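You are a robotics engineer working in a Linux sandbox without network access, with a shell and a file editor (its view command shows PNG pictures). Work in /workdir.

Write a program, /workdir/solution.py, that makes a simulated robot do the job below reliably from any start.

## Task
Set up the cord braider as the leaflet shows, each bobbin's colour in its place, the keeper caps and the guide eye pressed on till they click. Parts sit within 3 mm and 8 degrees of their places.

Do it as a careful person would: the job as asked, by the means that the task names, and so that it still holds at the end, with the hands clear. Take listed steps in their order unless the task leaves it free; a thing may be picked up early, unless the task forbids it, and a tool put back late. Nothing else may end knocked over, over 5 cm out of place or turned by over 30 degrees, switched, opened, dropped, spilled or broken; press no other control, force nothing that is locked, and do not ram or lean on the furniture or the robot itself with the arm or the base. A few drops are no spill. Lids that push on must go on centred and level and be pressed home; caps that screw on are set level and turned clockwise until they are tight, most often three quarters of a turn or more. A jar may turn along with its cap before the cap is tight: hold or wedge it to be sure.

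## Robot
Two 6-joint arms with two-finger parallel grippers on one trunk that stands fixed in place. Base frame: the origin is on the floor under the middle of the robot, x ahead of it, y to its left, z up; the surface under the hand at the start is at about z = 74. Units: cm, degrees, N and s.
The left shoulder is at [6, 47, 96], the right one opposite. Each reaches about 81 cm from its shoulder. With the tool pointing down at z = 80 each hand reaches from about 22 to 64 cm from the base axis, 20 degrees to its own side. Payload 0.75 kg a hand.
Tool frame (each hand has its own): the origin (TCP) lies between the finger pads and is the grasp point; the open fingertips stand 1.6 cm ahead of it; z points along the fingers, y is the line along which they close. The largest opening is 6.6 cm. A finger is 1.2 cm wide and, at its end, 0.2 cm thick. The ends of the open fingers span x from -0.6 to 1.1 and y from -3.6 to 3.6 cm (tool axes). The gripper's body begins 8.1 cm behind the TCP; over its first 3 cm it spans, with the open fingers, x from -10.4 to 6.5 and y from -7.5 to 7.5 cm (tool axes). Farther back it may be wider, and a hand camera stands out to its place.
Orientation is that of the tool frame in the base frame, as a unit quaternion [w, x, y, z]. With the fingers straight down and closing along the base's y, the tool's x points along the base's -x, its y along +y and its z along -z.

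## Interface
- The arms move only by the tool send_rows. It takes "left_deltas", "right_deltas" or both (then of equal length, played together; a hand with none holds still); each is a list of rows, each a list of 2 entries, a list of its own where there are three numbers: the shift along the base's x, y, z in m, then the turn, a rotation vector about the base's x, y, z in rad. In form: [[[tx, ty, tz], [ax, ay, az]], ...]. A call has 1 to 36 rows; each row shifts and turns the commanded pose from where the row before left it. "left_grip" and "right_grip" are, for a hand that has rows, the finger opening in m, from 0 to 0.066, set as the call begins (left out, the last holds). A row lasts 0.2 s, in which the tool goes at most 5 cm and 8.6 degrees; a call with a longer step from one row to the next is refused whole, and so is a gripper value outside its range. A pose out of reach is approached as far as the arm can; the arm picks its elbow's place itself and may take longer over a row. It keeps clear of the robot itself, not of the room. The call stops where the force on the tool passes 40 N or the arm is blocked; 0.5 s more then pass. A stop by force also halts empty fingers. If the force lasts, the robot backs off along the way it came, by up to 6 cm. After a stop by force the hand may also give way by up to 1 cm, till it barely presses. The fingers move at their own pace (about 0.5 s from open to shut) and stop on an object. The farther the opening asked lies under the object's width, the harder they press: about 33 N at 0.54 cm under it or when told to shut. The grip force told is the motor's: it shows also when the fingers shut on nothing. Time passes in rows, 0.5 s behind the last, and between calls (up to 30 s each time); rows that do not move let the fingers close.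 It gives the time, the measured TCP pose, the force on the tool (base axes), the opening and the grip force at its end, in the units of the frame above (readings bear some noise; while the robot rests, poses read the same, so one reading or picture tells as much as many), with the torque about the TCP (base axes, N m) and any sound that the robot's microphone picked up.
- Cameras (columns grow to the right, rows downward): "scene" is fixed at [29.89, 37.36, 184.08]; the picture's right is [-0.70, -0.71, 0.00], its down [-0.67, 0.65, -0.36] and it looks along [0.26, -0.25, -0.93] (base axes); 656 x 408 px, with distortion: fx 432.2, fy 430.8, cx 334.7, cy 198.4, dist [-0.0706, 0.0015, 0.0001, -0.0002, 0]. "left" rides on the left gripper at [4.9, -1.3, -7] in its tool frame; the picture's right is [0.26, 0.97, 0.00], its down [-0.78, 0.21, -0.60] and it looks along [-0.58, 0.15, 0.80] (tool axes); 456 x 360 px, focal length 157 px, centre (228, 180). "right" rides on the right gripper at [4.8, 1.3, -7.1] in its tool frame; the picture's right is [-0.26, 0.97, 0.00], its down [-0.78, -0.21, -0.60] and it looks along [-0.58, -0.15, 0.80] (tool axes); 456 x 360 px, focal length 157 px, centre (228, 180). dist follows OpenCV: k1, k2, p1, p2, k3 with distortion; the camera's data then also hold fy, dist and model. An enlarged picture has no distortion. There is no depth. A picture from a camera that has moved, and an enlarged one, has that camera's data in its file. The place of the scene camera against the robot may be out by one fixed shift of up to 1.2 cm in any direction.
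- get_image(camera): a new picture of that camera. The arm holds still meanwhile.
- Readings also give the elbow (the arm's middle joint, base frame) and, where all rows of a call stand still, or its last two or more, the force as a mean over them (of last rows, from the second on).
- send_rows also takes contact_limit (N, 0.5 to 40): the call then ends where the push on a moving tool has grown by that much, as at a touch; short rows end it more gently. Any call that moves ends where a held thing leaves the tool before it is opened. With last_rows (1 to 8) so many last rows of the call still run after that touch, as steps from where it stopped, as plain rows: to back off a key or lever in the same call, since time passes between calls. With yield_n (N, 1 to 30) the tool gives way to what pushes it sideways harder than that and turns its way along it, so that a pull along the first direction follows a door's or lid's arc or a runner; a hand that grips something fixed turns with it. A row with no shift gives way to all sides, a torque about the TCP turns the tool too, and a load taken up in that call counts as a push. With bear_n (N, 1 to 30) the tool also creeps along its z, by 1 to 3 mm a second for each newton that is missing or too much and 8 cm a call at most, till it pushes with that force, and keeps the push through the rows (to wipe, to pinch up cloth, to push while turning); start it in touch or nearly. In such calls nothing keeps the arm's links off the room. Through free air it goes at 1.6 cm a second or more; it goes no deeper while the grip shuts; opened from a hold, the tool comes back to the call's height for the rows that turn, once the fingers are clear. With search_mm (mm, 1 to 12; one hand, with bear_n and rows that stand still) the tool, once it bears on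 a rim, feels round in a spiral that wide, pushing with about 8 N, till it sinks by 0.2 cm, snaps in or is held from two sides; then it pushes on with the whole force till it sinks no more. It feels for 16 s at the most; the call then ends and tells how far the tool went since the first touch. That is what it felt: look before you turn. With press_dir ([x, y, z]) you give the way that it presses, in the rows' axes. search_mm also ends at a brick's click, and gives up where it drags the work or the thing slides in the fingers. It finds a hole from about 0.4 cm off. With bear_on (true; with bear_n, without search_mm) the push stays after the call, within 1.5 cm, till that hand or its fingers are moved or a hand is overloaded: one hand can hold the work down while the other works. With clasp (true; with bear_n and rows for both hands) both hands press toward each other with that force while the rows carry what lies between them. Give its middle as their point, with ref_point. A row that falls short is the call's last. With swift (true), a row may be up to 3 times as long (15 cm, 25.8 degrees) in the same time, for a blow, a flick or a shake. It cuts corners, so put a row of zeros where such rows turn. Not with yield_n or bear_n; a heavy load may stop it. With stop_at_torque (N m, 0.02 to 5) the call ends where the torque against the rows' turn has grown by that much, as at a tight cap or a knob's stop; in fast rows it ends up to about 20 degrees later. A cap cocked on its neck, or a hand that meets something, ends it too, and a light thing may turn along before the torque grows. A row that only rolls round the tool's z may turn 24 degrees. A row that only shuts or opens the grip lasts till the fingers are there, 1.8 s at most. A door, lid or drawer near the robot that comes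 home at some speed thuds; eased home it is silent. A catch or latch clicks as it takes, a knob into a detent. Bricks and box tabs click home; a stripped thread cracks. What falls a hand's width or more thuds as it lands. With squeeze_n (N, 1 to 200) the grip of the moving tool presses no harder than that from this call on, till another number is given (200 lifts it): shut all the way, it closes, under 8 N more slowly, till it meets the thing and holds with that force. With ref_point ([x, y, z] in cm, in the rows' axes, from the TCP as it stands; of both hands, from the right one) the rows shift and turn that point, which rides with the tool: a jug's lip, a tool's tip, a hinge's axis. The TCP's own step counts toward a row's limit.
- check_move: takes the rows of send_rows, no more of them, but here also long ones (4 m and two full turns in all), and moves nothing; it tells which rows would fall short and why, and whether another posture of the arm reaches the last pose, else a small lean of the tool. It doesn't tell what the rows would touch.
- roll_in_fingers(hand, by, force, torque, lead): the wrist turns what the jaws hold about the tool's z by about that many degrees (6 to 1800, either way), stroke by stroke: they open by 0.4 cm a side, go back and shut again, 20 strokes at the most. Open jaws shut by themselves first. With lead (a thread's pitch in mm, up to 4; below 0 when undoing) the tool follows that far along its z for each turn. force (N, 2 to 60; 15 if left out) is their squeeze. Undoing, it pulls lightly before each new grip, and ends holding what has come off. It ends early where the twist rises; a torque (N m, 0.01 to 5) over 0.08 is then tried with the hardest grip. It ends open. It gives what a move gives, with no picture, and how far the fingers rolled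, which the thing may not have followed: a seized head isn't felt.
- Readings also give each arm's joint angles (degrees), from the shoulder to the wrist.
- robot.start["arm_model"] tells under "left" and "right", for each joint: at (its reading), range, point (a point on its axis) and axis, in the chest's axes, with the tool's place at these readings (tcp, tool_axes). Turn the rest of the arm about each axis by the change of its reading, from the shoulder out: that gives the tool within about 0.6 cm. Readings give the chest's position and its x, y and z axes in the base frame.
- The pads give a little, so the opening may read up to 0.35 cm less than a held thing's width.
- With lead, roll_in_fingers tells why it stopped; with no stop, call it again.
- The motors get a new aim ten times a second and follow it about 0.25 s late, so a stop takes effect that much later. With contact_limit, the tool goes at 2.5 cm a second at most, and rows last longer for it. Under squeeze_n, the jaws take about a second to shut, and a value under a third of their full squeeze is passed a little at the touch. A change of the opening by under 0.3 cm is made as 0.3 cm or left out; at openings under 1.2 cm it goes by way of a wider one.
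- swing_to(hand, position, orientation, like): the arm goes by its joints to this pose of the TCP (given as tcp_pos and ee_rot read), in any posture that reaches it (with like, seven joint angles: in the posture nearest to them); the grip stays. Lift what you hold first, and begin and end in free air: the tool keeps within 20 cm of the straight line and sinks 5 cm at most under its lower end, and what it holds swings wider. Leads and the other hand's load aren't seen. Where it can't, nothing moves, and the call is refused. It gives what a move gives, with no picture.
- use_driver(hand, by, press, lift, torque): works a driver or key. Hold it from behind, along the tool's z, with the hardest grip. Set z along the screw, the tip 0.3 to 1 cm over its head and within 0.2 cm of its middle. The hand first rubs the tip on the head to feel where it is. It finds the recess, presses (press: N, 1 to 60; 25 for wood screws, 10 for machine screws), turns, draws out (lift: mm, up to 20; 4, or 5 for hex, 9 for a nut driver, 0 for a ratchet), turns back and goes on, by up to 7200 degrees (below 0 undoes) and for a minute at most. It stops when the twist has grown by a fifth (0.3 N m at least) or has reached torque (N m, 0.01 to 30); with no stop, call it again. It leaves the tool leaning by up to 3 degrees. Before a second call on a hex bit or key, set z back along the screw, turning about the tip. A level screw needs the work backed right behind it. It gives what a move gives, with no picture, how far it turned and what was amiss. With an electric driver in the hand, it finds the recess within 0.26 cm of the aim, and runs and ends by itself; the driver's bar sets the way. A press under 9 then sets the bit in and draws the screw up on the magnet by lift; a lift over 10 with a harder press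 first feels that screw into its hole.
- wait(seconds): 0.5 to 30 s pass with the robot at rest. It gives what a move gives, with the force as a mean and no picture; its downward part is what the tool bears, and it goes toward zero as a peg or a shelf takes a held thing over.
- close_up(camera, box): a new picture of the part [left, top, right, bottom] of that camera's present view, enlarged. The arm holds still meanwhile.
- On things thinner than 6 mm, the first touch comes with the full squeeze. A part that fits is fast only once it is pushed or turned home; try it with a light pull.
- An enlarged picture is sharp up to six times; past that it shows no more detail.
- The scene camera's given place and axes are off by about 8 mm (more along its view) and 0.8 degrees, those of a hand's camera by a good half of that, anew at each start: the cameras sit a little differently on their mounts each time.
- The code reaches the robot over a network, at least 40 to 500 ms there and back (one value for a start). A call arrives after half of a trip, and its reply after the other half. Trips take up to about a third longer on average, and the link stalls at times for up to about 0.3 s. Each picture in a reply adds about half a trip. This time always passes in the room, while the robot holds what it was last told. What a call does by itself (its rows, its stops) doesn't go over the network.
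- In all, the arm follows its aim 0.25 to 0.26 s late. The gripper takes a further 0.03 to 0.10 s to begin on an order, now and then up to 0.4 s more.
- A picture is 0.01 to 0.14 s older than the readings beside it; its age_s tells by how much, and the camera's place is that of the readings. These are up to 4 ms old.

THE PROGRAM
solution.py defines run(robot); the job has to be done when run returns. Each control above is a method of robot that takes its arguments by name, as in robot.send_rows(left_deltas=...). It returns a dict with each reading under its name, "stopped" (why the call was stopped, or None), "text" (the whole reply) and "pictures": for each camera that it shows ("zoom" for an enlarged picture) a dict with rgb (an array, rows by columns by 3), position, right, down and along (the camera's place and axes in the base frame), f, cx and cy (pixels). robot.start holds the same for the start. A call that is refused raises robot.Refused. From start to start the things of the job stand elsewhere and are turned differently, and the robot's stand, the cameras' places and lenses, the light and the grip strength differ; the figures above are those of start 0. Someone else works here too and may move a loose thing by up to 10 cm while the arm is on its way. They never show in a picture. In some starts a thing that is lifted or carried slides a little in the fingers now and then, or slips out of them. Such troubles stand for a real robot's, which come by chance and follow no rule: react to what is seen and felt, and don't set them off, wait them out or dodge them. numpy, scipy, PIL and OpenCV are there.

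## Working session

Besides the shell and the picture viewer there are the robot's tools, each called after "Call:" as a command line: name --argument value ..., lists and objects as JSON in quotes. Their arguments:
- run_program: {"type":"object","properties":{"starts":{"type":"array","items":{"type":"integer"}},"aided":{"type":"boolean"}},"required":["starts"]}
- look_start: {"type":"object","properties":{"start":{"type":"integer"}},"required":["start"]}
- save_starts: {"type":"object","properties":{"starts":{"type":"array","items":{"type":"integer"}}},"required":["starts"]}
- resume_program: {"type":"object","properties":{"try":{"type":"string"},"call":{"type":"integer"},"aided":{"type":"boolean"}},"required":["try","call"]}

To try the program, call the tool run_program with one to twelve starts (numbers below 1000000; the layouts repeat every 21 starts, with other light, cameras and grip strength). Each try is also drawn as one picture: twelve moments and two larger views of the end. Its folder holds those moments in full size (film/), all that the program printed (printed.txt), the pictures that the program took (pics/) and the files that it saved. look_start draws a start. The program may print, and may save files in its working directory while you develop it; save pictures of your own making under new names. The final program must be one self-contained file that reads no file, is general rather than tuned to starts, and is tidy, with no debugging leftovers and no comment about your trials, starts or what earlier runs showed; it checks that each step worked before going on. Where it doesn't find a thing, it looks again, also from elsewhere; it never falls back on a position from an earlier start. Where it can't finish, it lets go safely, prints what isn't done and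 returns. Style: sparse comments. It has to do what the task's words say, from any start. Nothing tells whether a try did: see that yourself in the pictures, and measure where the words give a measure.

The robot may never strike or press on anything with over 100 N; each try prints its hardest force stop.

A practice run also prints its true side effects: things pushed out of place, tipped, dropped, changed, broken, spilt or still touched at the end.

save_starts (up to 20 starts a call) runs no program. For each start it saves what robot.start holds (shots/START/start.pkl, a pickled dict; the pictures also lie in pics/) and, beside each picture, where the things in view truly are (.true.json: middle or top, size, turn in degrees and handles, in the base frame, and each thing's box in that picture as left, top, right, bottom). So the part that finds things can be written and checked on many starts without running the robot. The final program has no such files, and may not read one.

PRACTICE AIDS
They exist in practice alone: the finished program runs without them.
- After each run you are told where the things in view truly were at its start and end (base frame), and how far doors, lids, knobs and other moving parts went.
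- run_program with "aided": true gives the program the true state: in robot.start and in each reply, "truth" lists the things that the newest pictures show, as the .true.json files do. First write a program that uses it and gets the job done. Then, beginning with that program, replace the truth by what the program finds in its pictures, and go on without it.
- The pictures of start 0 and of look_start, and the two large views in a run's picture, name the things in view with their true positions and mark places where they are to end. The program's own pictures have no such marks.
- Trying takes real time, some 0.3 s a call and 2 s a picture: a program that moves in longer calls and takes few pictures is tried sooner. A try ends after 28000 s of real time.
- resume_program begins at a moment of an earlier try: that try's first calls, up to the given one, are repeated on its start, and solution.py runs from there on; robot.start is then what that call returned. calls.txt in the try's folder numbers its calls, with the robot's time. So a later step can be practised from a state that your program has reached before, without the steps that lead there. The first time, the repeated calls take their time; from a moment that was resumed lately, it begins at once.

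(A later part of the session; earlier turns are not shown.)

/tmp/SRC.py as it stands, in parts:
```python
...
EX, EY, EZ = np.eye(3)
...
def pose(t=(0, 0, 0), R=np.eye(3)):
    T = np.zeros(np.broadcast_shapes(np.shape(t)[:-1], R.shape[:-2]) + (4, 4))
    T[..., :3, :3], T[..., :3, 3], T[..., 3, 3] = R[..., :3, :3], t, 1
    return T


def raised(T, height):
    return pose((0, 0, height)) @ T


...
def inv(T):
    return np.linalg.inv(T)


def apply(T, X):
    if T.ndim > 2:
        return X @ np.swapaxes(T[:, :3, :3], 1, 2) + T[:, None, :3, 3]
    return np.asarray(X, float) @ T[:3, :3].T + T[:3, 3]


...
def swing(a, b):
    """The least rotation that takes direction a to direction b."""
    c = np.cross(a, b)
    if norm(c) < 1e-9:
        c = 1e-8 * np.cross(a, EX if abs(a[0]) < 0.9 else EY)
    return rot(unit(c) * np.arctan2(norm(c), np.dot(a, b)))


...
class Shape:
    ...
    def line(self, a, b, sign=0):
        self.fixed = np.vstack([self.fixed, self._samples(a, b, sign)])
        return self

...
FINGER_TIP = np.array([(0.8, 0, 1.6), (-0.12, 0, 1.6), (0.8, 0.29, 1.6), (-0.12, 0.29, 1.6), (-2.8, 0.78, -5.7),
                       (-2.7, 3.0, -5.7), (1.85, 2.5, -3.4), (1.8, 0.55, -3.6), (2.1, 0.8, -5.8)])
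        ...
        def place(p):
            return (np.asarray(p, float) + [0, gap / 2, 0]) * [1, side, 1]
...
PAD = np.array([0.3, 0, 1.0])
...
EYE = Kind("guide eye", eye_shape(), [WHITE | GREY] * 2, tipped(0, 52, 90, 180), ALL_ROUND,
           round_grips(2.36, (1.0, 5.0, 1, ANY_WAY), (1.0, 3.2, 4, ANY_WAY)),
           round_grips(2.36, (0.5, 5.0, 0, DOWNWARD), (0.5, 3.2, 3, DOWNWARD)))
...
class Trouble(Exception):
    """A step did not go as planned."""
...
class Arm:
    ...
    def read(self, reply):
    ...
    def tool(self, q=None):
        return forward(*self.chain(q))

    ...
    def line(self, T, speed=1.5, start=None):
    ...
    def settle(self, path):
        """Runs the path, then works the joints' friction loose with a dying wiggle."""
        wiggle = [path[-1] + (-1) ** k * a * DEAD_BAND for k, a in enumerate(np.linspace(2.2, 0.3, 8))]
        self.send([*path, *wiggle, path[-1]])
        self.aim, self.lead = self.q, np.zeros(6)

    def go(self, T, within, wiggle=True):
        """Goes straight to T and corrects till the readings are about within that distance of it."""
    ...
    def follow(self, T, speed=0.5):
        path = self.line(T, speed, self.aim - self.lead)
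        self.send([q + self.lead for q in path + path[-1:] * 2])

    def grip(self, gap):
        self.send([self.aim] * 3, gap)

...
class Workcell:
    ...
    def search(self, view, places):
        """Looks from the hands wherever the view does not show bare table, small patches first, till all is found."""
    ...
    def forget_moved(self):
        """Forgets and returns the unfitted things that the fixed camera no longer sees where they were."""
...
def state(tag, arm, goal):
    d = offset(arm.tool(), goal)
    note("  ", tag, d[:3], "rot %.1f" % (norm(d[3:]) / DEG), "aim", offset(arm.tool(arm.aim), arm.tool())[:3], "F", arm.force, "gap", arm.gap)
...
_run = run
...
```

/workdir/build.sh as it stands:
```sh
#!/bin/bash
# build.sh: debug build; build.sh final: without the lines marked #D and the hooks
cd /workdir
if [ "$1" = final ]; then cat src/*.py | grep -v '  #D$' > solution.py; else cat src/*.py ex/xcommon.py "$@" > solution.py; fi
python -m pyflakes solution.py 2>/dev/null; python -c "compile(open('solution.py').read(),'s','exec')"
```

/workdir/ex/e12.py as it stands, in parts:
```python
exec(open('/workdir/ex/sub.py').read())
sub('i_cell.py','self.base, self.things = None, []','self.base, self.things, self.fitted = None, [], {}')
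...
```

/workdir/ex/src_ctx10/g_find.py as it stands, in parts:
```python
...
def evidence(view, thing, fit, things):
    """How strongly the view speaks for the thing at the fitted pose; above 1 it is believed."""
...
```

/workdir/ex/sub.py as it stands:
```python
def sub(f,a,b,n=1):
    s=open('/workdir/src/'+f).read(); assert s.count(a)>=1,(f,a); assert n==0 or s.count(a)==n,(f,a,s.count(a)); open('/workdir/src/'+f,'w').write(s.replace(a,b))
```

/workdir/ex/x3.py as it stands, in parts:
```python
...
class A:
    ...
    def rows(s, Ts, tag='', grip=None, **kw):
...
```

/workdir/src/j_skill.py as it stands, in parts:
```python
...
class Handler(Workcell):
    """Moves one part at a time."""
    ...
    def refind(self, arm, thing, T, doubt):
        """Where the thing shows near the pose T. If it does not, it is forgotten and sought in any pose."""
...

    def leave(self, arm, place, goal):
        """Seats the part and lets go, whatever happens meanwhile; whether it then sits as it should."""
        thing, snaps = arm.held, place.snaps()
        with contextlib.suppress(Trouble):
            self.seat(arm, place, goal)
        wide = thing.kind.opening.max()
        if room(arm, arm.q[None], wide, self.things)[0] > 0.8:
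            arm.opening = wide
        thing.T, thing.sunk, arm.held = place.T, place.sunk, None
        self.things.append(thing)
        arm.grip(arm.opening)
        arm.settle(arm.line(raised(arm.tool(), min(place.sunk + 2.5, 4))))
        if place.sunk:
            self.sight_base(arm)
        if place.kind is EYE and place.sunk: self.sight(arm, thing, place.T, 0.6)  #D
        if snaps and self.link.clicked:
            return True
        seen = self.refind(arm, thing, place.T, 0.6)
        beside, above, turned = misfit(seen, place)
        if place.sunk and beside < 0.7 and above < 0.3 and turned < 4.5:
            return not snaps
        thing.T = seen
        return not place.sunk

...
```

```bash
cd /workdir; cp -r src ex/src_ctx11; sed -n 58,88p src/j_skill.py; grep -n 'def identify' -A16 src/g_find.py
```

```text
                self.scan(arm, thing.spots())
            if thing.kind not in missing(self.things) and self.strays[thing.kind] == 1:
                self.attempt = None
            raise Trouble("the %s is not where it was" % thing.kind.name)
        return seen

    def take(self, arm, thing, k, grip):
        """Closes the fingers on the part, with that one of its grips in the k-th of its turns."""
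        grasp, width = thing.kind.turns[k] @ thing.kind.grasps[grip], thing.kind.width[grip]
        arm.opening, seen = thing.kind.opening[grip], thing.T
        margin = (arm.opening - width) / 2
        self.park(self.other(arm))
        arm.grip(arm.opening)
        self.attempt = arm, seen @ grasp
        self.travel(arm, within_reach(arm, raised(seen @ grasp, 6)))
        for doubt, height, within in ((2.2, 2.5, 0.5), (0.6, 0.8, 0.3), (0.4, 0, 0.14)):
            if height > 2 and (gone := self.forget_moved()):
                self.attempt = None
                raise Trouble("the %s has been moved" % gone[0].kind.name)
            seen = self.refind(arm, thing, seen, doubt)
            arm.go(raised(seen @ grasp, height), min(within, margin / 2), wiggle=height > 2 or margin > 0.6)
        note(" at grasp", offset(arm.tool(), seen @ grasp) / SCALE)  #D
        hold = inv(arm.tool()) @ seen
        hold[1, 3] = inv(grasp)[1, 3]
        thing.T = seen
        self.things.remove(thing)
        arm.grip(0)
        note(" gap", arm.gap, width)  #D
        if not -0.55 < arm.gap - width < 0.3:
            arm.grip(arm.opening)
            raise Trouble("the fingers did not close on the %s" % thing.kind.name)
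92:def identify(view, kind, tint, u, things, leaning):
93-    """The evidence for a thing of the kind round pixel u, and the pose in which it best explains what shows."""
94-    levels = supports(view, u, things) if kind.loose else [TABLE]
95-    groups = [sorted(candidates(view, kind, tint, u, raised(rest, level)), key=lambda c: -c[0])[:14]
96-              for rest in (kind.leanings() if leaning else kind.rests) for level in levels]
97-    groups = sorted(groups, key=lambda group: -group[0][0])[:20]
98-    least, found = max(0.5, groups[0][0][0] - 0.2), [(0, None)]
99-    sigma = spread([1, 1, 0.3, 10, 10, 10] if leaning else [1, 1, 0.1, 1, 1, 8])
100-    for guesses in filter(None, ([T for score, T in group if score > least] for group in groups)):
101-        thing = part(kind, guesses[0])
102-        reach = int((1.2 + 0.05 * kind.size) * view.scale(thing.T))
103-        near = view.crop(np.vstack([part(kind, T).box() for T in guesses]), 2 * reach + 12)
104-        fit = locate(kind.shape, guesses, near, sigma, reach, occluders(view, thing, things), min(len(guesses) + 1, 4))
105-        found.append((evidence(near, thing, fit, things) * (0.7 if leaning else 1), fit.T))
106-    return max(found, key=lambda f: f[0])
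107-
108-
```

```bash
cd /workdir; cat > /tmp/e.py <<'E'
exec(open('/workdir/ex/sub.py').read())
sub('j_skill.py','''        for doubt, height, within in ((2.2, 2.5, 0.5), (0.6, 0.8, 0.3), (0.4, 0, 0.14)):
            if height > 2 and (gone := self.forget_moved()):
                self.attempt = None
                raise Trouble("the %s has been moved" % gone[0].kind.name)
            seen = self.refind(arm, thing, seen, doubt)
            arm.go(raised(seen @ grasp, height), min(within, margin / 2), wiggle=height > 2 or margin > 0.6)
''','''        if gone := self.forget_moved():
            self.attempt = None
            raise Trouble("the %s has been moved" % gone[0].kind.name)
        try:
            for doubt, height, within in ((2.2, 2.5, 0.5), (0.6, 0.8, 0.3), (0.4, 0, 0.14)):
                seen = self.refind(arm, thing, seen, doubt)
                arm.go(raised(seen @ grasp, height), min(within, margin / 2), wiggle=height > 2 or margin > 0.6)
        finally:
            thing.T = seen
''')
sub('j_skill.py','''        hold[1, 3] = inv(grasp)[1, 3]
        thing.T = seen
''','''        hold[1, 3] = inv(grasp)[1, 3]
''')
sub('g_find.py','''        found.append((evidence(near, thing, fit, things) * (0.7 if leaning else 1), fit.T))
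''','''        found.append((evidence(near, thing, fit, things) * (0.7 if leaning else 1), levelled(kind, fit.T)))
''')
sub('g_find.py','''def identify(view''','''def levelled(kind, T):
    """The pose T, without its slight tilt if it is that of a turned part that stands."""
    if not kind.turned or T[2, 2] < 0.99:
        return T
    middle = apply(T, kind.spots).mean(0)
    return pose(middle, swing(T[:3, 2], EZ)) @ pose(-middle) @ T


def identify(view''')
E
python /tmp/e.py; ./build.sh; ls ex/mode.py ex/resume.txt
```

```text
ls: cannot access 'ex/mode.py': No such file or directory
ls: cannot access 'ex/resume.txt': No such file or directory
```

Call:
run_program --starts '[280,264,262,301,322,285]'

```text
start 280: the program ran to its end; ended at 1630 s after 644 calls; force stops 0; side effects: none; picture: runs/045_start280/film.png
truly, at the start (base frame, cm): bobbin carrier middle [29.5, 21.4, 78.7], turned 146.0 degrees; red cord bobbin middle [65.7, 2.7, 76.6], turned 10.0 degrees; bobbin carrier middle [33.1, 38.3, 78.7], turned 170.0 degrees; gold cord bobbin middle [32.3, 5.3, 76.6], turned 80.0 degrees; bobbin carrier middle [50.3, 27.0, 78.7], turned 151.0 degrees; red cord bobbin middle [65.8, -31.4, 76.6], turned 126.0 degrees; bobbin carrier middle [63.2, 23.8, 78.7], turned -141.0 degrees; blue cord bobbin middle [48.4, -35.2, 76.6], turned 7.0 degrees; guide arch middle [58.2, 41.8, 81.4], turned -91.0 degrees; hand crank middle [54.8, -22.5, 78.5], turned -87.0 degrees; keeper cap middle [61.5, -9.3, 74.7], turned 106.0 degrees; keeper cap middle [45.8, -22.5, 74.7], turned 1.0 degrees; keeper cap middle [36.7, -20.1, 74.7], turned 71.0 degrees; keeper cap middle [32.9, -5.0, 74.7], turned 17.0 degrees; ceramic guide eye middle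 [62.1, 8.8, 74.9], turned -9.0 degrees; crank holder middle [54.7, -21.4, 75.8], turned -87.0 degrees
truly, at the end (base frame, cm): bobbin carrier middle [44.5, 7.6, 81.8], turned 158.0 degrees; red cord bobbin middle [44.5, 16.4, 82.8], turned -59.0 degrees; bobbin carrier middle [53.3, 16.4, 81.8], turned 160.0 degrees; gold cord bobbin middle [44.4, 7.6, 82.8], turned 80.0 degrees; bobbin carrier middle [44.5, 16.4, 81.8], turned 162.0 degrees; red cord bobbin middle [53.2, 7.6, 82.8], turned 115.0 degrees; bobbin carrier middle [53.3, 7.6, 81.8], turned 175.0 degrees; blue cord bobbin middle [53.2, 16.4, 82.8], turned 68.0 degrees; guide arch middle [48.9, 12.0, 85.5], turned -90.0 degrees; hand crank middle [46.5, -4.4, 80.4], turned 180.0 degrees; keeper cap middle [44.5, 7.6, 86.2], turned 157.0 degrees; keeper cap middle [44.5, 16.4, 86.2], turned 81.0 degrees; keeper cap middle [53.3, 7.6, 86.2], turned -168.0 degrees; keeper cap middle [53.3, 16.4, 86.2], turned 109.0 degrees; ceramic guide eye middle [48.9, 12.0, 92.4], turned -94.0 degrees; carrier holder middle [45.2, 39.0, 75.1], turned -90.0 degrees
The braider is set up.

start 264: the program ran to its end; ended at 1442 s after 622 calls; force stops 0; side effects: none; picture: runs/045_start264/film.png
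truly, at the start (base frame, cm): bobbin carrier middle [30.5, 26.2, 78.7], turned -84.0 degrees; red cord bobbin middle [38.9, -3.4, 76.6], turned 21.0 degrees; bobbin carrier middle [47.7, 34.6, 78.7], turned 103.0 degrees; gold cord bobbin middle [60.4, 14.8, 76.6], turned -62.0 degrees; bobbin carrier middle [55.8, 53.5, 77.4], turned 161.0 degrees; red cord bobbin middle [34.1, 3.6, 76.6], turned 124.0 degrees; bobbin carrier middle [33.6, 36.9, 78.7], turned -52.0 degrees; blue cord bobbin middle [62.2, 5.1, 76.6], turned 177.0 degrees; guide arch middle [62.0, 44.2, 81.4], turned -76.0 degrees; hand crank middle [58.1, -12.3, 78.5], turned -105.0 degrees; keeper cap middle [53.2, -26.1, 74.7], turned -48.0 degrees; keeper cap middle [49.0, -2.5, 74.7], turned -62.0 degrees; keeper cap middle [41.9, -17.7, 74.7], turned -44.0 degrees; keeper cap middle [22.6, -6.0, 74.7], turned 7.0 degrees; ceramic guide eye middle [44.7, -16.8, 74.9], turned -127.0 degrees; carrier holder middle [45.7, 51.4, 75.1], turned -88.0 degrees
truly, at the end (base frame, cm): bobbin carrier middle [53.3, 17.6, 81.8], turned -74.0 degrees; red cord bobbin middle [44.5, 26.4, 82.8], turned 41.0 degrees; bobbin carrier middle [44.5, 26.4, 81.8], turned 115.0 degrees; gold cord bobbin middle [44.6, 17.7, 82.8], turned -82.0 degrees; bobbin carrier middle [44.5, 17.6, 81.8], turned -151.0 degrees; red cord bobbin middle [53.3, 17.6, 82.8], turned 84.0 degrees; bobbin carrier middle [53.3, 26.4, 81.8], turned -81.0 degrees; blue cord bobbin middle [53.3, 26.4, 82.8], turned 138.0 degrees; guide arch middle [48.9, 22.0, 85.5], turned -90.0 degrees; hand crank middle [46.5, 5.6, 80.4], turned 180.0 degrees; keeper cap middle [44.5, 17.6, 86.2], turned -39.0 degrees; keeper cap middle [53.3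, 17.6, 86.2], turned -42.0 degrees; keeper cap middle [53.3, 26.4, 86.2], turned 47.0 degrees; keeper cap middle [44.5, 26.4, 86.2], turned 131.0 degrees; ceramic guide eye middle [48.9, 22.0, 92.4], turned -176.0 degrees; carrier holder middle [45.5, 51.4, 75.1], turned -87.0 degrees
Setback: the keeper cap is not where it was.
The braider is set up.

start 262: the program ran to its end; ended at 1382 s after 629 calls; force stops 0; side effects: none; picture: runs/045_start262/film.png
truly, at the start (base frame, cm): bobbin carrier middle [34.8, 28.1, 75.2], turned 4.0 degrees; red cord bobbin middle [36.4, -37.2, 76.6], turned -102.0 degrees; bobbin carrier middle [62.3, 30.9, 78.7], turned 90.0 degrees; gold cord bobbin middle [64.1, -20.9, 76.6], turned -133.0 degrees; bobbin carrier middle [29.5, -4.6, 78.7], turned 156.0 degrees; red cord bobbin middle [32.7, -23.9, 76.6], turned 149.0 degrees; bobbin carrier middle [47.3, 8.3, 78.7], turned 131.0 degrees; blue cord bobbin middle [62.8, -55.2, 76.6], turned 57.0 degrees; guide arch middle [60.4, 13.0, 81.4], turned -75.0 degrees; hand crank middle [63.5, -42.0, 78.5], turned -71.0 degrees; keeper cap middle [36.8, -49.6, 74.7], turned -65.0 degrees; keeper cap middle [32.0, -50.0, 74.7], turned 146.0 degrees; keeper cap middle [48.6, -39.4, 74.7], turned 58.0 degrees; keeper cap middle [50.7, -34.6, 74.7], turned -82.0 degrees; ceramic guide eye middle [48.3, -29.8, 75.2], turned 178.0 degrees; carrier holder middle [35.9, 15.3, 75.1], turned -89.0 degrees
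truly, at the end (base frame, cm): bobbin carrier middle [44.5, -12.4, 81.8], turned -126.0 degrees; red cord bobbin middle [44.5, -3.6, 82.8], turned -142.0 degrees; bobbin carrier middle [53.3, -3.6, 81.8], turned 80.0 degrees; gold cord bobbin middle [44.5, -12.4, 82.8], turned -95.0 degrees; bobbin carrier middle [53.3, -12.4, 81.8], turned 137.0 degrees; red cord bobbin middle [53.3, -12.4, 82.8], turned 109.0 degrees; bobbin carrier middle [44.5, -3.6, 81.8], turned 113.0 degrees; blue cord bobbin middle [53.3, -3.6, 82.8], turned 136.0 degrees; guide arch middle [48.9, -8.0, 85.5], turned -90.0 degrees; hand crank middle [46.5, -24.4, 80.4], turned -180.0 degrees; keeper cap middle [44.5, -3.6, 86.2], turned -65.0 degrees; keeper cap middle [44.5, -12.4, 86.2], turned -145.0 degrees; keeper cap middle [53.3, -12.4, 86.2], turned 115.0 degrees; keeper cap middle [53.3, -3.6, 86.2], turned -92.0 degrees; ceramic guide eye middle [48.9, -8.0, 92.4], turned 45.0 degrees
Setback: the blue bobbin is not where it was.
The braider is set up.

start 301: the program ran to its end; ended at 1563 s after 634 calls; force stops 0; side effects: none; picture: runs/045_start301/film.png
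truly, at the start (base frame, cm): bobbin carrier middle [29.5, 21.4, 78.7], turned 146.0 degrees; red cord bobbin middle [65.7, 2.7, 76.6], turned 10.0 degrees; bobbin carrier middle [33.1, 38.3, 78.7], turned 170.0 degrees; gold cord bobbin middle [32.3, 5.3, 76.6], turned 80.0 degrees; bobbin carrier middle [50.3, 27.0, 78.7], turned 151.0 degrees; red cord bobbin middle [65.8, -31.4, 76.6], turned 126.0 degrees; bobbin carrier middle [63.2, 23.8, 78.7], turned -141.0 degrees; blue cord bobbin middle [48.4, -35.2, 76.6], turned 7.0 degrees; guide arch middle [58.2, 41.8, 81.4], turned -91.0 degrees; hand crank middle [54.8, -22.5, 78.5], turned -87.0 degrees; keeper cap middle [61.5, -9.3, 74.7], turned 106.0 degrees; keeper cap middle [45.8, -22.5, 74.7], turned 1.0 degrees; keeper cap middle [36.7, -20.1, 74.7], turned 71.0 degrees; keeper cap middle [32.9, -5.0, 74.7], turned 17.0 degrees; ceramic guide eye middle [62.1, 8.8, 74.9], turned -9.0 degrees; crank holder middle [54.7, -21.4, 75.8], turned -87.0 degrees
truly, at the end (base frame, cm): bobbin carrier middle [44.5, 7.6, 81.8], turned 153.0 degrees; red cord bobbin middle [44.6, 16.3, 82.8], turned -39.0 degrees; bobbin carrier middle [53.3, 16.4, 81.8], turned 138.0 degrees; gold cord bobbin middle [44.4, 7.7, 82.8], turned 39.0 degrees; bobbin carrier middle [44.5, 16.4, 81.8], turned -130.0 degrees; red cord bobbin middle [53.3, 7.7, 82.8], turned 86.0 degrees; bobbin carrier middle [53.3, 7.6, 81.8], turned 169.0 degrees; blue cord bobbin middle [53.4, 16.3, 82.8], turned 77.0 degrees; guide arch middle [48.9, 12.0, 85.5], turned -90.0 degrees; hand crank middle [46.5, -4.4, 80.4], turned 180.0 degrees; keeper cap middle [44.5, 7.6, 86.2], turned 134.0 degrees; keeper cap middle [44.5, 16.4, 86.2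], turned 71.0 degrees; keeper cap middle [53.3, 7.6, 86.2], turned 160.0 degrees; keeper cap middle [53.3, 16.4, 86.2], turned 110.0 degrees; ceramic guide eye middle [48.9, 12.0, 92.4], turned 80.0 degrees; carrier holder middle [45.2, 39.0, 75.1], turned -90.0 degrees
The braider is set up.

start 322: the program ran to its end; ended at 1578 s after 644 calls; force stops 0; side effects: none; picture: runs/045_start322/film.png
truly, at the start (base frame, cm): bobbin carrier middle [29.5, 21.4, 78.7], turned 146.0 degrees; red cord bobbin middle [65.7, 2.7, 76.6], turned 10.0 degrees; bobbin carrier middle [33.1, 38.3, 78.7], turned 170.0 degrees; gold cord bobbin middle [32.3, 5.3, 76.6], turned 80.0 degrees; bobbin carrier middle [50.3, 27.0, 78.7], turned 151.0 degrees; red cord bobbin middle [65.8, -31.4, 76.6], turned 126.0 degrees; bobbin carrier middle [63.2, 23.8, 78.7], turned -141.0 degrees; blue cord bobbin middle [48.4, -35.2, 76.6], turned 7.0 degrees; guide arch middle [58.2, 41.8, 81.4], turned -91.0 degrees; hand crank middle [54.8, -22.5, 78.5], turned -87.0 degrees; keeper cap middle [61.5, -9.3, 74.7], turned 106.0 degrees; keeper cap middle [45.8, -22.5, 74.7], turned 1.0 degrees; keeper cap middle [36.7, -20.1, 74.7], turned 71.0 degrees; keeper cap middle [32.9, -5.0, 74.7], turned 17.0 degrees; ceramic guide eye middle [62.1, 8.8, 74.9], turned -9.0 degrees; carrier holder middle [45.2, 39.0, 75.1], turned -90.0 degrees
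truly, at the end (base frame, cm): bobbin carrier middle [44.5, 16.4, 81.8], turned -145.0 degrees; red cord bobbin middle [44.5, 16.4, 82.8], turned 32.0 degrees; bobbin carrier middle [44.5, 7.6, 81.8], turned -178.0 degrees; gold cord bobbin middle [44.5, 7.7, 82.8], turned 92.0 degrees; bobbin carrier middle [53.3, 16.4, 81.8], turned -178.0 degrees; red cord bobbin middle [53.3, 7.5, 82.8], turned 115.0 degrees; bobbin carrier middle [53.3, 7.6, 81.8], turned 174.0 degrees; blue cord bobbin middle [53.3, 16.5, 82.8], turned 18.0 degrees; guide arch middle [48.9, 12.0, 85.5], turned -90.0 degrees; hand crank middle [46.5, -4.4, 80.4], turned 180.0 degrees; keeper cap middle [44.5, 7.6, 86.2], turned 157.0 degrees; keeper cap middle [44.5, 16.4, 86.2], turned 10.0 degrees; keeper cap middle [53.3, 7.6, 86.2], turned -180.0 degrees; keeper cap middle [53.3, 16.4, 86.2], turned 38.0 degrees; ceramic guide eye middle [48.9, 12.0, 92.4], turned -80.0 degrees; carrier holder middle [45.2, 39.0, 75.1], turned -90.0 degrees
The braider is set up.

start 285: the program ran to its end; ended at 1433 s after 652 calls; force stops 0; side effects: none; picture: runs/045_start285/film.png
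truly, at the start (base frame, cm): bobbin carrier middle [30.5, 26.2, 78.7], turned -84.0 degrees; red cord bobbin middle [38.9, -3.4, 76.6], turned 21.0 degrees; bobbin carrier middle [47.7, 34.6, 78.7], turned 103.0 degrees; gold cord bobbin middle [60.4, 14.8, 76.6], turned -62.0 degrees; bobbin carrier middle [55.8, 53.5, 77.4], turned 161.0 degrees; red cord bobbin middle [34.1, 3.6, 76.6], turned 124.0 degrees; bobbin carrier middle [33.6, 36.9, 78.7], turned -52.0 degrees; blue cord bobbin middle [62.2, 5.1, 76.6], turned 177.0 degrees; guide arch middle [62.0, 44.2, 81.4], turned -76.0 degrees; hand crank middle [58.1, -12.3, 78.5], turned -105.0 degrees; keeper cap middle [53.2, -26.1, 74.7], turned -48.0 degrees; keeper cap middle [49.0, -2.5, 74.7], turned -62.0 degrees; keeper cap middle [41.9, -17.7, 74.7], turned -44.0 degrees; keeper cap middle [22.6, -6.0, 74.7], turned 7.0 degrees; ceramic guide eye middle [44.7, -16.8, 74.9], turned -127.0 degrees; crank holder middle [58.3, -11.3, 75.8], turned -105.0 degrees
truly, at the end (base frame, cm): bobbin carrier middle [53.3, 17.6, 81.8], turned -44.0 degrees; red cord bobbin middle [44.5, 26.5, 82.8], turned 40.0 degrees; bobbin carrier middle [44.5, 26.4, 81.8], turned 115.0 degrees; gold cord bobbin middle [44.5, 17.6, 82.8], turned -132.0 degrees; bobbin carrier middle [44.5, 17.6, 81.8], turned -160.0 degrees; red cord bobbin middle [53.3, 17.6, 82.8], turned 154.0 degrees; bobbin carrier middle [53.3, 26.4, 81.8], turned -61.0 degrees; blue cord bobbin middle [53.3, 26.5, 82.8], turned 137.0 degrees; guide arch middle [48.9, 22.0, 85.5], turned -90.0 degrees; hand crank middle [46.5, 5.6, 80.4], turned -180.0 degrees; keeper cap middle [44.5, 17.6, 86.2], turned -21.0 degrees; keeper cap middle [53.3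, 17.6, 86.2], turned -22.0 degrees; keeper cap middle [44.5, 26.4, 86.2], turned 34.0 degrees; keeper cap middle [53.3, 26.4, 86.2], turned 128.0 degrees; ceramic guide eye middle [48.9, 22.0, 92.4], turned -119.0 degrees; carrier holder middle [45.7, 51.4, 75.1], turned -88.0 degrees
The braider is set up.
```

```bash
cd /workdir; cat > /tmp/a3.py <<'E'
import glob,re,sys
for f in sorted(sum([glob.glob('/workdir/runs/%s*/notes.txt'%r) for r in sys.argv[1:]],[])):
    cur=None; rows=[]
    for l in open(f):
        if l.startswith(('left ','right ')): cur=[l.strip()[:70],0,0,0]; rows.append(cur)
        elif l.startswith('    go') and cur:
            cur[1]+=1; m=re.search(r'lift want (\S+)',l)
            if m: cur[2]=max(cur[2],float(m.group(1)))
        elif l.startswith('TROUBLE') and cur: cur[3]=l.strip()[8:60]
    print(f.split('/')[-2])
    for r in rows:
        if r[1]>16 or r[2]>66.5 or r[3]: print('   ',r)
E
python /tmp/a3.py 045
```

```text
045_start262
    ['right blue bobbin [ 64.1  -54.94  74.02] -> [54.89 -3.28 80.2 ] lean 2', 0, 0, 'the blue bobbin is not where it was t 659.1']
045_start264
    ['right keeper cap [ 53.23 -25.5   73.98] -> [32.   -2.98 74.  ] lean 0 ', 1, 43.39, 'the keeper cap is not where it was t 893.4']
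045_start280
    ['left guide eye [61.34  9.41 74.03] -> [ 26.01 -10.49  74.  ] lean 24 t', 3, 67.92, 0]
    ['left red bobbin [65.13  3.28 73.98] -> [43.65 16.84 80.2 ] lean 48 t 8', 11, 67.45, 0]
045_start285
045_start301
    ['left red bobbin [64.29  2.93 74.02] -> [43.21 16.72 80.2 ] lean 48 t 6', 8, 68.91, 0]
045_start322
    ['left red bobbin [65.94  2.63 73.98] -> [ 26.   -10.48  74.  ] lean 48 ', 8, 67.33, 0]
    ['left guide eye [62.26  8.75 74.03] -> [36.51  0.01 74.  ] lean 24 t 17', 5, 68.3, 0]
```

```bash
cd /workdir; echo "043_start280 325" > ex/resume.txt
```

```text
(no output)
```

Call:
resume_program --try "043_start280" --call 325

```text
start 280: the program ran to its end; ended at 1846 s after 416 calls; force stops 0; side effects: none; picture: runs/046_start280/film.png
truly, at the start (base frame, cm): bobbin carrier middle [29.5, 21.4, 78.7], turned 146.0 degrees; red cord bobbin middle [65.7, 2.7, 76.6], turned 10.0 degrees; bobbin carrier middle [33.1, 38.3, 78.7], turned 170.0 degrees; gold cord bobbin middle [32.3, 5.3, 76.6], turned 80.0 degrees; bobbin carrier middle [50.3, 27.0, 78.7], turned 151.0 degrees; red cord bobbin middle [65.8, -31.4, 76.6], turned 126.0 degrees; bobbin carrier middle [63.2, 23.8, 78.7], turned -141.0 degrees; blue cord bobbin middle [48.4, -35.2, 76.6], turned 7.0 degrees; guide arch middle [58.2, 41.8, 81.4], turned -91.0 degrees; hand crank middle [54.8, -22.5, 78.5], turned -87.0 degrees; keeper cap middle [61.5, -9.3, 74.7], turned 106.0 degrees; keeper cap middle [45.8, -22.5, 74.7], turned 1.0 degrees; keeper cap middle [36.7, -20.1, 74.7], turned 71.0 degrees; keeper cap middle [32.9, -5.0, 74.7], turned 17.0 degrees; ceramic guide eye middle [62.1, 8.8, 74.9], turned -9.0 degrees; crank holder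 middle [54.7, -21.4, 75.8], turned -87.0 degrees
truly, at the end (base frame, cm): bobbin carrier middle [44.5, 16.4, 81.8], turned 78.0 degrees; red cord bobbin middle [44.6, 16.3, 82.8], turned -58.0 degrees; bobbin carrier middle [53.3, 16.4, 81.8], turned 90.0 degrees; gold cord bobbin middle [44.6, 7.5, 82.8], turned 80.0 degrees; bobbin carrier middle [44.5, 7.6, 81.8], turned -160.0 degrees; red cord bobbin middle [53.3, 7.6, 82.8], turned 117.0 degrees; bobbin carrier middle [53.3, 7.6, 81.8], turned -131.0 degrees; blue cord bobbin middle [53.2, 16.5, 82.8], turned -3.0 degrees; guide arch middle [48.9, 12.0, 85.5], turned -90.0 degrees; hand crank middle [46.5, -4.4, 80.4], turned 180.0 degrees; keeper cap middle [44.5, 7.6, 86.2], turned 107.0 degrees; keeper cap middle [44.5, 16.4, 86.2], turned 30.0 degrees; keeper cap middle [53.3, 7.6, 86.2], turned 138.0 degrees; keeper cap middle [53.3, 16.4, 86.2], turned 138.0 degrees; ceramic guide eye middle [48.9, 12.0, 92.4], turned -100.0 degrees; carrier holder middle [45.2, 39.0, 75.1], turned -90.0 degrees
Setback: something holds the left hand back.
Setback: the keeper cap is not home.
None
```

```bash
cd /workdir; rm ex/resume.txt; python /tmp/a3.py 046; grep -n '^cost\|^left\|^right\|TROUBLE' runs/046_start280/notes.txt | head -8 | cut -c1-130
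```

```text
046_start280
    ['left red bobbin [65.28  3.21 73.98] -> [43.65 16.84 80.2 ] lean 48 t 0', 22, 70.51, 'something holds the left hand back t 993.0']
    ['left red bobbin [65.06  3.45 73.94] -> [43.65 16.84 80.2 ] lean 48 t 1', 6, 67.34, 0]
    ['left keeper cap [33.57  3.12 74.06] -> [52.54  8.12 85.4 ] lean 12 t 1', 3, 42.88, 'the keeper cap is not home t 1377.0']
    ['left guide eye [ 25.99 -10.51  74.07] -> [48.09 12.48 91.6 ] lean 10 t', 17, 62.72, 0]
2:cost 33.4
3:left red bobbin [65.28  3.21 73.98] -> [43.65 16.84 80.2 ] lean 48 t 0
29:TROUBLE something holds the left hand back t 993.0
31:cost 46.4
32:left red bobbin [65.06  3.45 73.94] -> [43.65 16.84 80.2 ] lean 48 t 1004.3
56:cost 12.0
57:right keeper cap [ 45.31 -22.12  73.99] -> [33.5   3.02 74.  ] lean 0 t 1093.9
76:left keeper cap [33.7   3.2  74.06] -> [43.65 16.84 85.4 ] lean 0 t 1167.2
```

```bash
cd /workdir; n=$(grep -n 'TROUBLE the keeper' runs/046_start280/notes.txt | head -1 | cut -d: -f1); sed -n "$((n-42)),$((n+34))p" runs/046_start280/notes.txt | grep -v '    go' | cut -c1-170
```

```text
 gap 1.8 1.9
 held #23 0.96 181 [-0.01 -0.01  0.03  0.25 -0.21  0.  ] gap 1.8
 held #24 0.94 181 [ 0.   -0.    0.    0.18  0.07 -0.  ] gap 1.8
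   creep [0.07 0.05 1.81] rot 0.3 aim [-0.05 -0.03 -0.83] F [-4.81 -8.59  1.37] gap 1.8
   creep [0.05 0.07 0.99] rot 0.1 aim [-0.11 -0.08 -0.79] F [-4.76 -8.43  1.38] gap 1.8
   creep [0.1  0.24 0.66] rot 0.6 aim [-0.33 -0.52 -1.15] F [0.54 1.17 1.5 ] gap 1.8
   creep [-0.01  0.06  0.36] rot 0.3 aim [-0.32 -0.54 -1.15] F [1.04 1.62 1.77] gap 1.8
   enter [0.06 0.07 0.03] rot 0.3 aim [-0.16 -0.13 -1.02] F [ -5.32 -10.12   4.77] gap 1.8
   home [0.07 0.09 0.03] rot 0.3 aim [-0.17 -0.14 -1.22] F [-5.05 -9.39  5.99] gap 1.8
   relaxed [0.07 0.11 0.03] rot 0.2 aim [-0.17 -0.15 -0.53] F [-0.86 -1.64  1.21] gap 1.8
 sight #25 0.96 195 own 1.00 [ 0.08  0.1   0.06  0.16 -0.08  0.02]
left keeper cap [33.57  3.12 74.06] -> [52.54  8.12 85.4 ] lean 12 t 1302.7
 sight #26 1.00 195 own 1.00 [-0.03  0.05 -0.13 -0.57 -0.53 -0.02]
 sight #27 0.95 195 own 1.00 [0.02 0.02 0.01 0.04 0.05 0.03]
 sight #28 0.99 195 own 1.00 [ 0.01 -0.03 -0.04 -0.06  0.05  0.06]
 at grasp [ 0.06 -0.08 -0.03 -0.25 -0.13 -0.18]
 gap 1.83 1.9
 held #29 0.97 172 [0.05 0.01 0.   0.11 0.25 0.  ] gap 1.83
 base 0.94 370 [ 0.   -0.01  0.02  0.12  0.08  0.03]
 held #30 0.89 170 [ 0.    0.    0.02 -0.    0.31 -0.04] gap 1.83
   creep [0.09 0.03 2.87] rot 0.3 aim [-0.18 -0.09  0.06] F [ 7.41 -5.9  -0.76] gap 1.83
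   creep [-0.03  0.    2.21] rot 0.2 aim [-0.26 -0.04 -1.16] F [ 4.26 -2.97  0.99] gap 1.83
   creep [ 0.04 -0.08  1.97] rot 0.4 aim [-0.28  0.08 -1.47] F [ 3.16 -2.47  1.62] gap 1.83
   enter [0.02 0.01 0.43] rot 0.2 aim [-0.3   0.07 -1.61] F [ 0.62 -0.09  1.96] gap 1.83
   home [ 0.1  -0.08  0.07] rot 0.3 aim [-0.39  0.17 -1.85] F [ 0.86 -0.35  2.82] gap 1.83
   press 3 [ 0.11 -0.11  0.06] rot 0.5 aim [-0.62  0.33 -2.5 ] F [ 3.42 -2.1   9.93] gap 1.83
   press 6 [ 0.07 -0.08  0.05] rot 0.3 aim [-0.82  0.44 -3.15] F [-2.31  3.2   9.06] gap 1.83
   press 9 [ 0.06 -0.07  0.04] rot 0.1 aim [-1.02  0.57 -3.78] F [-2.37  3.2  12.99] gap 1.83
   press 12 [ 0.06 -0.06  0.03] rot 0.2 aim [-1.24  0.71 -4.43] F [ 1.25  0.13 16.33] gap 1.83
   press 15 [ 0.06 -0.05  0.03] rot 0.6 aim [-1.46  0.85 -5.07] F [ 4.23 -2.15 20.03] gap 1.83
   press 18 [ 0.04 -0.04  0.02] rot 0.5 aim [-1.67  0.97 -5.7 ] F [-3.14  3.19 19.99] gap 1.83
   press 21 [ 0.04 -0.03  0.01] rot 0.4 aim [-1.9   1.11 -6.33] F [ 1.43 -0.68 23.99] gap 1.83
   press 24 [ 0.06 -0.05 -0.01] rot 0.4 aim [-2.14  1.27 -6.95] F [ 4.09 -2.23 27.84] gap 1.83
   press 27 [ 0.04 -0.02 -0.07] rot 0.4 aim [-2.36  1.4  -7.52] F [-0.85  1.75 28.03] gap 1.83
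   press 30 [-0.03  0.01 -0.53] rot 0.7 aim [-2.53  1.52 -7.69] F [-0.18  1.84 29.98] gap 1.83
   press 33 [ 0.02 -0.02 -0.56] rot 0.6 aim [-2.79  1.69 -8.3 ] F [ 5.31 -3.22 36.27] gap 1.83
   relaxed [-0.15  0.13 -0.19] rot 0.9 aim [-0.13 -0.05 -0.89] F [-6.24  5.31 -1.13] gap 1.83
 base 0.94 377 [-0.02 -0.    0.    0.12  0.07 -0.04]
 sight #31 0.95 195 own 1.00 [-0.01  0.04  0.2  -0.05  0.    0.16]
TROUBLE the keeper cap is not home t 1377.0
CK 518
cost 10.8
right keeper cap [60.85 -8.65 74.  ] -> [43.74  8.04 85.4 ] lean 28 t 1385.1
 sight #32 0.97 206 own 1.00 [ 0.04  0.06 -0.03  0.56  0.    0.08]
 sight #33 0.94 189 own 1.00 [ 0.03  0.04  0.02 -0.24 -0.18 -0.05]
 sight #34 0.97 184 own 1.00 [-0.02  0.06 -0.   -0.13  0.2  -0.04]
 at grasp [-0.02 -0.03  0.02  0.1   0.18 -0.16]
 gap 1.83 1.9
 held #35 0.95 154 [-0.   -0.01  0.01 -0.3  -0.16  0.13] gap 1.83
 base 0.95 437 [ 0.01 -0.04  0.04 -0.2  -0.22 -0.11]
 held #36 0.89 155 [ 0.02 -0.   -0.03  0.12  0.2  -0.07] gap 1.83
   creep [0.02 0.12 2.28] rot 0.6 aim [-0.01 -0.32 -0.68] F [3.73 5.23 1.18] gap 1.83
   creep [0.08 0.09 2.25] rot 0.6 aim [-0.   -0.36 -0.88] F [-0.03  0.03  0.73] gap 1.83
   creep [0.09 0.12 1.82] rot 0.8 aim [-0.06 -0.38 -1.37] F [0.   0.01 1.25] gap 1.83
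   creep [0.08 0.08 1.61] rot 0.6 aim [-0.03 -0.31 -1.25] F [-3.04 -4.    0.21] gap 1.83
   enter [0.2  0.2  0.18] rot 1.0 aim [-0.25 -0.53 -1.64] F [0.61 0.93 3.33] gap 1.83
   home [0.28 0.33 0.21] rot 1.5 aim [-0.34 -0.67 -2.27] F [-1.64 -1.    7.78] gap 1.83
   press 3 [0.22 0.16 0.11] rot 0.9 aim [-0.52 -0.9  -2.95] F [-1.56 -1.01 11.17] gap 1.83
   press 6 [0.14 0.1  0.12] rot 0.5 aim [-0.67 -1.15 -3.74] F [-0.79 -0.64 13.09] gap 1.83
   press 9 [0.15 0.09 0.11] rot 0.5 aim [-0.87 -1.42 -4.52] F [-0.02  0.17 15.86] gap 1.83
   press 12 [0.15 0.07 0.09] rot 0.5 aim [-1.07 -1.7  -5.28] F [ 1.82  3.22 18.79] gap 1.83
  TEXT ['heard: snap'] F [0.9, -1.0, 0.0] [2.7, 3.3, 20.2] call 548
   press 15 [ 0.12  0.06 -0.  ] rot 0.4 aim [-1.25 -1.98 -5.95] F [ 1.77  3.33 20.11] gap 1.83
   relaxed [0.09 0.   0.02] rot 0.5 aim [-0.14 -0.32 -1.38] F [-4.39 -5.24  1.97] gap 1.83
 base 0.95 487 [ 0.01 -0.04 -0.01 -0.12 -0.06 -0.08]
CK 553
cost 6.1
left keeper cap [32.24 -4.7  74.  ] -> [52.45 16.92 85.4 ] lean 1 t 1459.1
```

```bash
cd /workdir; grep -n 'snap\|^left\|^right\|TROUBLE' runs/046_start280/notes.txt | cut -c1-110 | sed -n 4,40p; for d in runs/045* runs/039* runs/040*; do echo -n "$(basename $d):$(grep -c 'heard: snap' $d/notes.txt) "; done; echo; python - <<'E'
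import glob,re,collections
c=collections.Counter()
for f in glob.glob('/workdir/runs/0[34]*/notes.txt'):
    L=open(f).read().split('\n'); last=None; kind=None
    for i,l in enumerate(L):
        if l.startswith(('left ','right ')): kind=l.split('[')[0].split(' ',1)[1]; last=0
        m=re.match(r'   press (\d+)',l)
        if m: last=int(m.group(1))
        if 'heard: snap' in l: c[kind,last+3]+=1
        if 'TROUBLE' in l and 'not home' in l: c[kind,'not home']+=1
print(sorted(c.items(),key=str))
E
```

```text
57:right keeper cap [ 45.31 -22.12  73.99] -> [33.5   3.02 74.  ] lean 0 t 1093.9
76:left keeper cap [33.7   3.2  74.06] -> [43.65 16.84 85.4 ] lean 0 t 1167.2
98:  TEXT ['heard: snap'] F [-2.4, 2.5, 16.9] [0.9, -1.3, 1.0] call 443
104:right keeper cap [ 36.25 -19.75  74.  ] -> [33.5   3.02 74.  ] lean 0 t 1232.7
124:left keeper cap [33.57  3.12 74.06] -> [52.54  8.12 85.4 ] lean 12 t 1302.7
155:TROUBLE the keeper cap is not home t 1377.0
158:right keeper cap [60.85 -8.65 74.  ] -> [43.74  8.04 85.4 ] lean 28 t 1385.1
183:  TEXT ['heard: snap'] F [0.9, -1.0, 0.0] [2.7, 3.3, 20.2] call 548
189:left keeper cap [32.24 -4.7  74.  ] -> [52.45 16.92 85.4 ] lean 1 t 1459.1
223:  TEXT ['heard: snap'] F [2.0, -1.2, 25.2] [0.2, -0.2, 0.0] call 594
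229:left keeper cap [52.54  8.12 85.4 ] -> [52.54  8.12 85.4 ] lean 16 t 1557.6
250:  TEXT ['heard: snap'] F [-1.1, -0.3, 27.3] [-0.6, 0.1, -0.3] call 622
256:left guide arch [57.06 42.51 74.49] -> [48.09 12.48 78.7 ] lean 3 t 1609.1
282:left guide eye [ 25.99 -10.51  74.07] -> [48.09 12.48 91.6 ] lean 10 t 1671.5
311:  TEXT ['heard: snap'] F [-3.7, 2.9, 15.2] [0.5, -0.9, 0.2] call 693
325:right crank [ 54.18 -19.61  75.85] -> [48.26 -3.92 77.95] lean 32 t 1761.9
045_start262:5 045_start264:5 045_start280:5 045_start285:5 045_start301:5 045_start322:5 039_start241:5 039_start242:5 039_start243:5 039_start244:5 039_start245:5 039_start246:5 039_start247:5 039_start254:5 039_start255:5 039_start261:5 040_start248:5 040_start249:5 040_start250:5 040_start251:5 040_start252:5 040_start253:5 040_start256:5 040_start257:5 040_start258:5 040_start259:5 040_start260:5 
[(('guide eye ', 12), 12), (('guide eye ', 15), 5), (('guide eye ', 18), 3), (('guide eye ', 6), 7), (('guide eye ', 9), 17), (('keeper cap ', 'not home'), 1), (('keeper cap ', 12), 18), (('keeper cap ', 15), 21), (('keeper cap ', 18), 30), (('keeper cap ', 21), 29), (('keeper cap ', 24), 13), (('keeper cap ', 27), 5), (('keeper cap ', 3), 5), (('keeper cap ', 6), 8), (('keeper cap ', 9), 31)]
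```

```bash
cd /workdir; python - <<'E'
import glob,re,collections
import numpy as np
rows=collections.defaultdict(list)
for f in sorted(glob.glob('/workdir/runs/0[234]*/notes.txt')):
    L=open(f).read().split('\n'); kind=None; seq=[]
    for i,l in enumerate(L):
        if l.startswith(('left ','right ')): kind=l.split('[')[0].split(' ',1)[1].strip(); seq=[]
        m=re.match(r'   press (\d+) \[(.*?)\].* F \[(.*?)\]',l)
        if m: seq.append((float(m.group(2).split()[2]),float(m.group(3).split()[2])))
        if l.startswith('   relaxed') and seq and kind=='keeper cap':
            rows[f.split('/')[-2]].append((round(max(s[1] for s in seq)), round(seq[0][0]-seq[-1][0],1), 'snap' if any('snap' in x for x in L[max(0,i-5):i+3]) else 'NO'))
allf=[r[0] for v in rows.values() for r in v]
print(len(rows),len(allf),np.percentile(allf,[5,50,90,97,100]))
for k,v in rows.items():
    if max(r[0] for r in v)>=29 or any(r[2]=='NO' for r in v): print(k,v)
E
```

```text
97 368 [12. 21. 27. 29. 36.]
021_start65 [(35, 0.5, 'snap'), (18, 0.1, 'snap'), (15, 0.1, 'snap'), (13, 0.1, 'snap')]
024_start100 [(18, 0.1, 'snap'), (24, 0.1, 'snap'), (13, 0.1, 'snap'), (29, 0.4, 'snap')]
024_start103 [(29, 0.4, 'snap'), (19, 0.1, 'snap'), (27, 0.2, 'snap'), (19, 0.1, 'snap')]
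025_start108 [(35, 1.1, 'NO'), (20, 0.1, 'snap'), (24, 0.1, 'snap'), (17, 0.1, 'snap'), (28, 0.1, 'snap')]
025_start112 [(26, 0.1, 'snap'), (25, 0.2, 'snap'), (18, 0.1, 'snap'), (29, 0.2, 'snap')]
028_start173 [(29, 0.2, 'snap'), (17, 0.1, 'snap'), (18, 0.1, 'snap'), (15, 0.1, 'snap')]
038_start232 [(20, 0.2, 'snap'), (29, 0.2, 'snap'), (23, 0.1, 'snap'), (21, 0.1, 'snap')]
038_start236 [(26, 0.1, 'snap'), (29, 0.2, 'snap'), (16, 0.1, 'snap'), (12, 0.1, 'snap')]
038_start237 [(14, 0.1, 'snap'), (28, 0.1, 'snap'), (26, 0.1, 'snap'), (32, 0.2, 'snap')]
038_start238 [(29, 0.2, 'snap'), (16, 0.1, 'snap'), (15, 0.1, 'snap'), (25, 0.2, 'snap')]
038_start240 [(26, 0.2, 'snap'), (29, 0.1, 'snap'), (16, 0.1, 'snap'), (23, 0.1, 'snap')]
040_start249 [(30, 0.2, 'snap'), (17, 0.1, 'snap'), (24, 0.1, 'snap'), (13, 0.1, 'snap')]
040_start259 [(21, 0.1, 'snap'), (13, 0.1, 'snap'), (20, 0.1, 'snap'), (29, 0.2, 'snap')]
043_start280 [(18, 0.1, 'snap'), (29, 0.2, 'snap'), (21, 0.1, 'snap'), (27, 0.2, 'snap')]
046_start280 [(17, 0.1, 'snap'), (36, 0.6, 'NO'), (20, 0.1, 'snap'), (25, 0.1, 'snap'), (28, 0.4, 'snap')]
```

```bash
cd /workdir; cp -r src ex/src_ctx11b; cat > /tmp/e.py <<'E'
exec(open('/workdir/ex/sub.py').read())
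sub('j_skill.py','''    def leave(self, arm, place, goal):''','''    def press_top(self, arm, place):
        """Presses on the part with the fingertips, which needs no firm grip; whether it has clicked."""
        R, top = arm.tool()[:3, :3], apply(place.T, place.kind.points[:, 2].max() * EZ)
        goal = pose(top - R @ [PAD[0], 0, FINGER_TIP[0, 2]] + 0.45 * abs(R[2, 0]) * EZ, R)
        arm.grip(1.2 if place.kind is EYE else 0)
        arm.go(raised(goal, 1), 0.15)
        arm.follow(raised(goal, -0.2))
        state("on top", arm, goal)  #D
        self.press(arm, goal, True)
        arm.follow(raised(goal, 0.5))
        arm.settle(arm.line(raised(goal, 2.5)))
        arm.grip(arm.opening)
        return self.link.clicked

    def leave(self, arm, place, goal):''')
sub('j_skill.py','''            return not snaps
''','''            return not snaps or self.press_top(arm, place)
''')
E
python /tmp/e.py; cat > ex/mode.py <<'E'
def dev_run(robot):
    press = Handler.press
    def weak(self, arm, goal, snaps):
        if not (snaps and arm.held): press(self, arm, goal, snaps)
    Handler.press = weak
    _run(robot)
E
./build.sh
```

```text
(no output)
```

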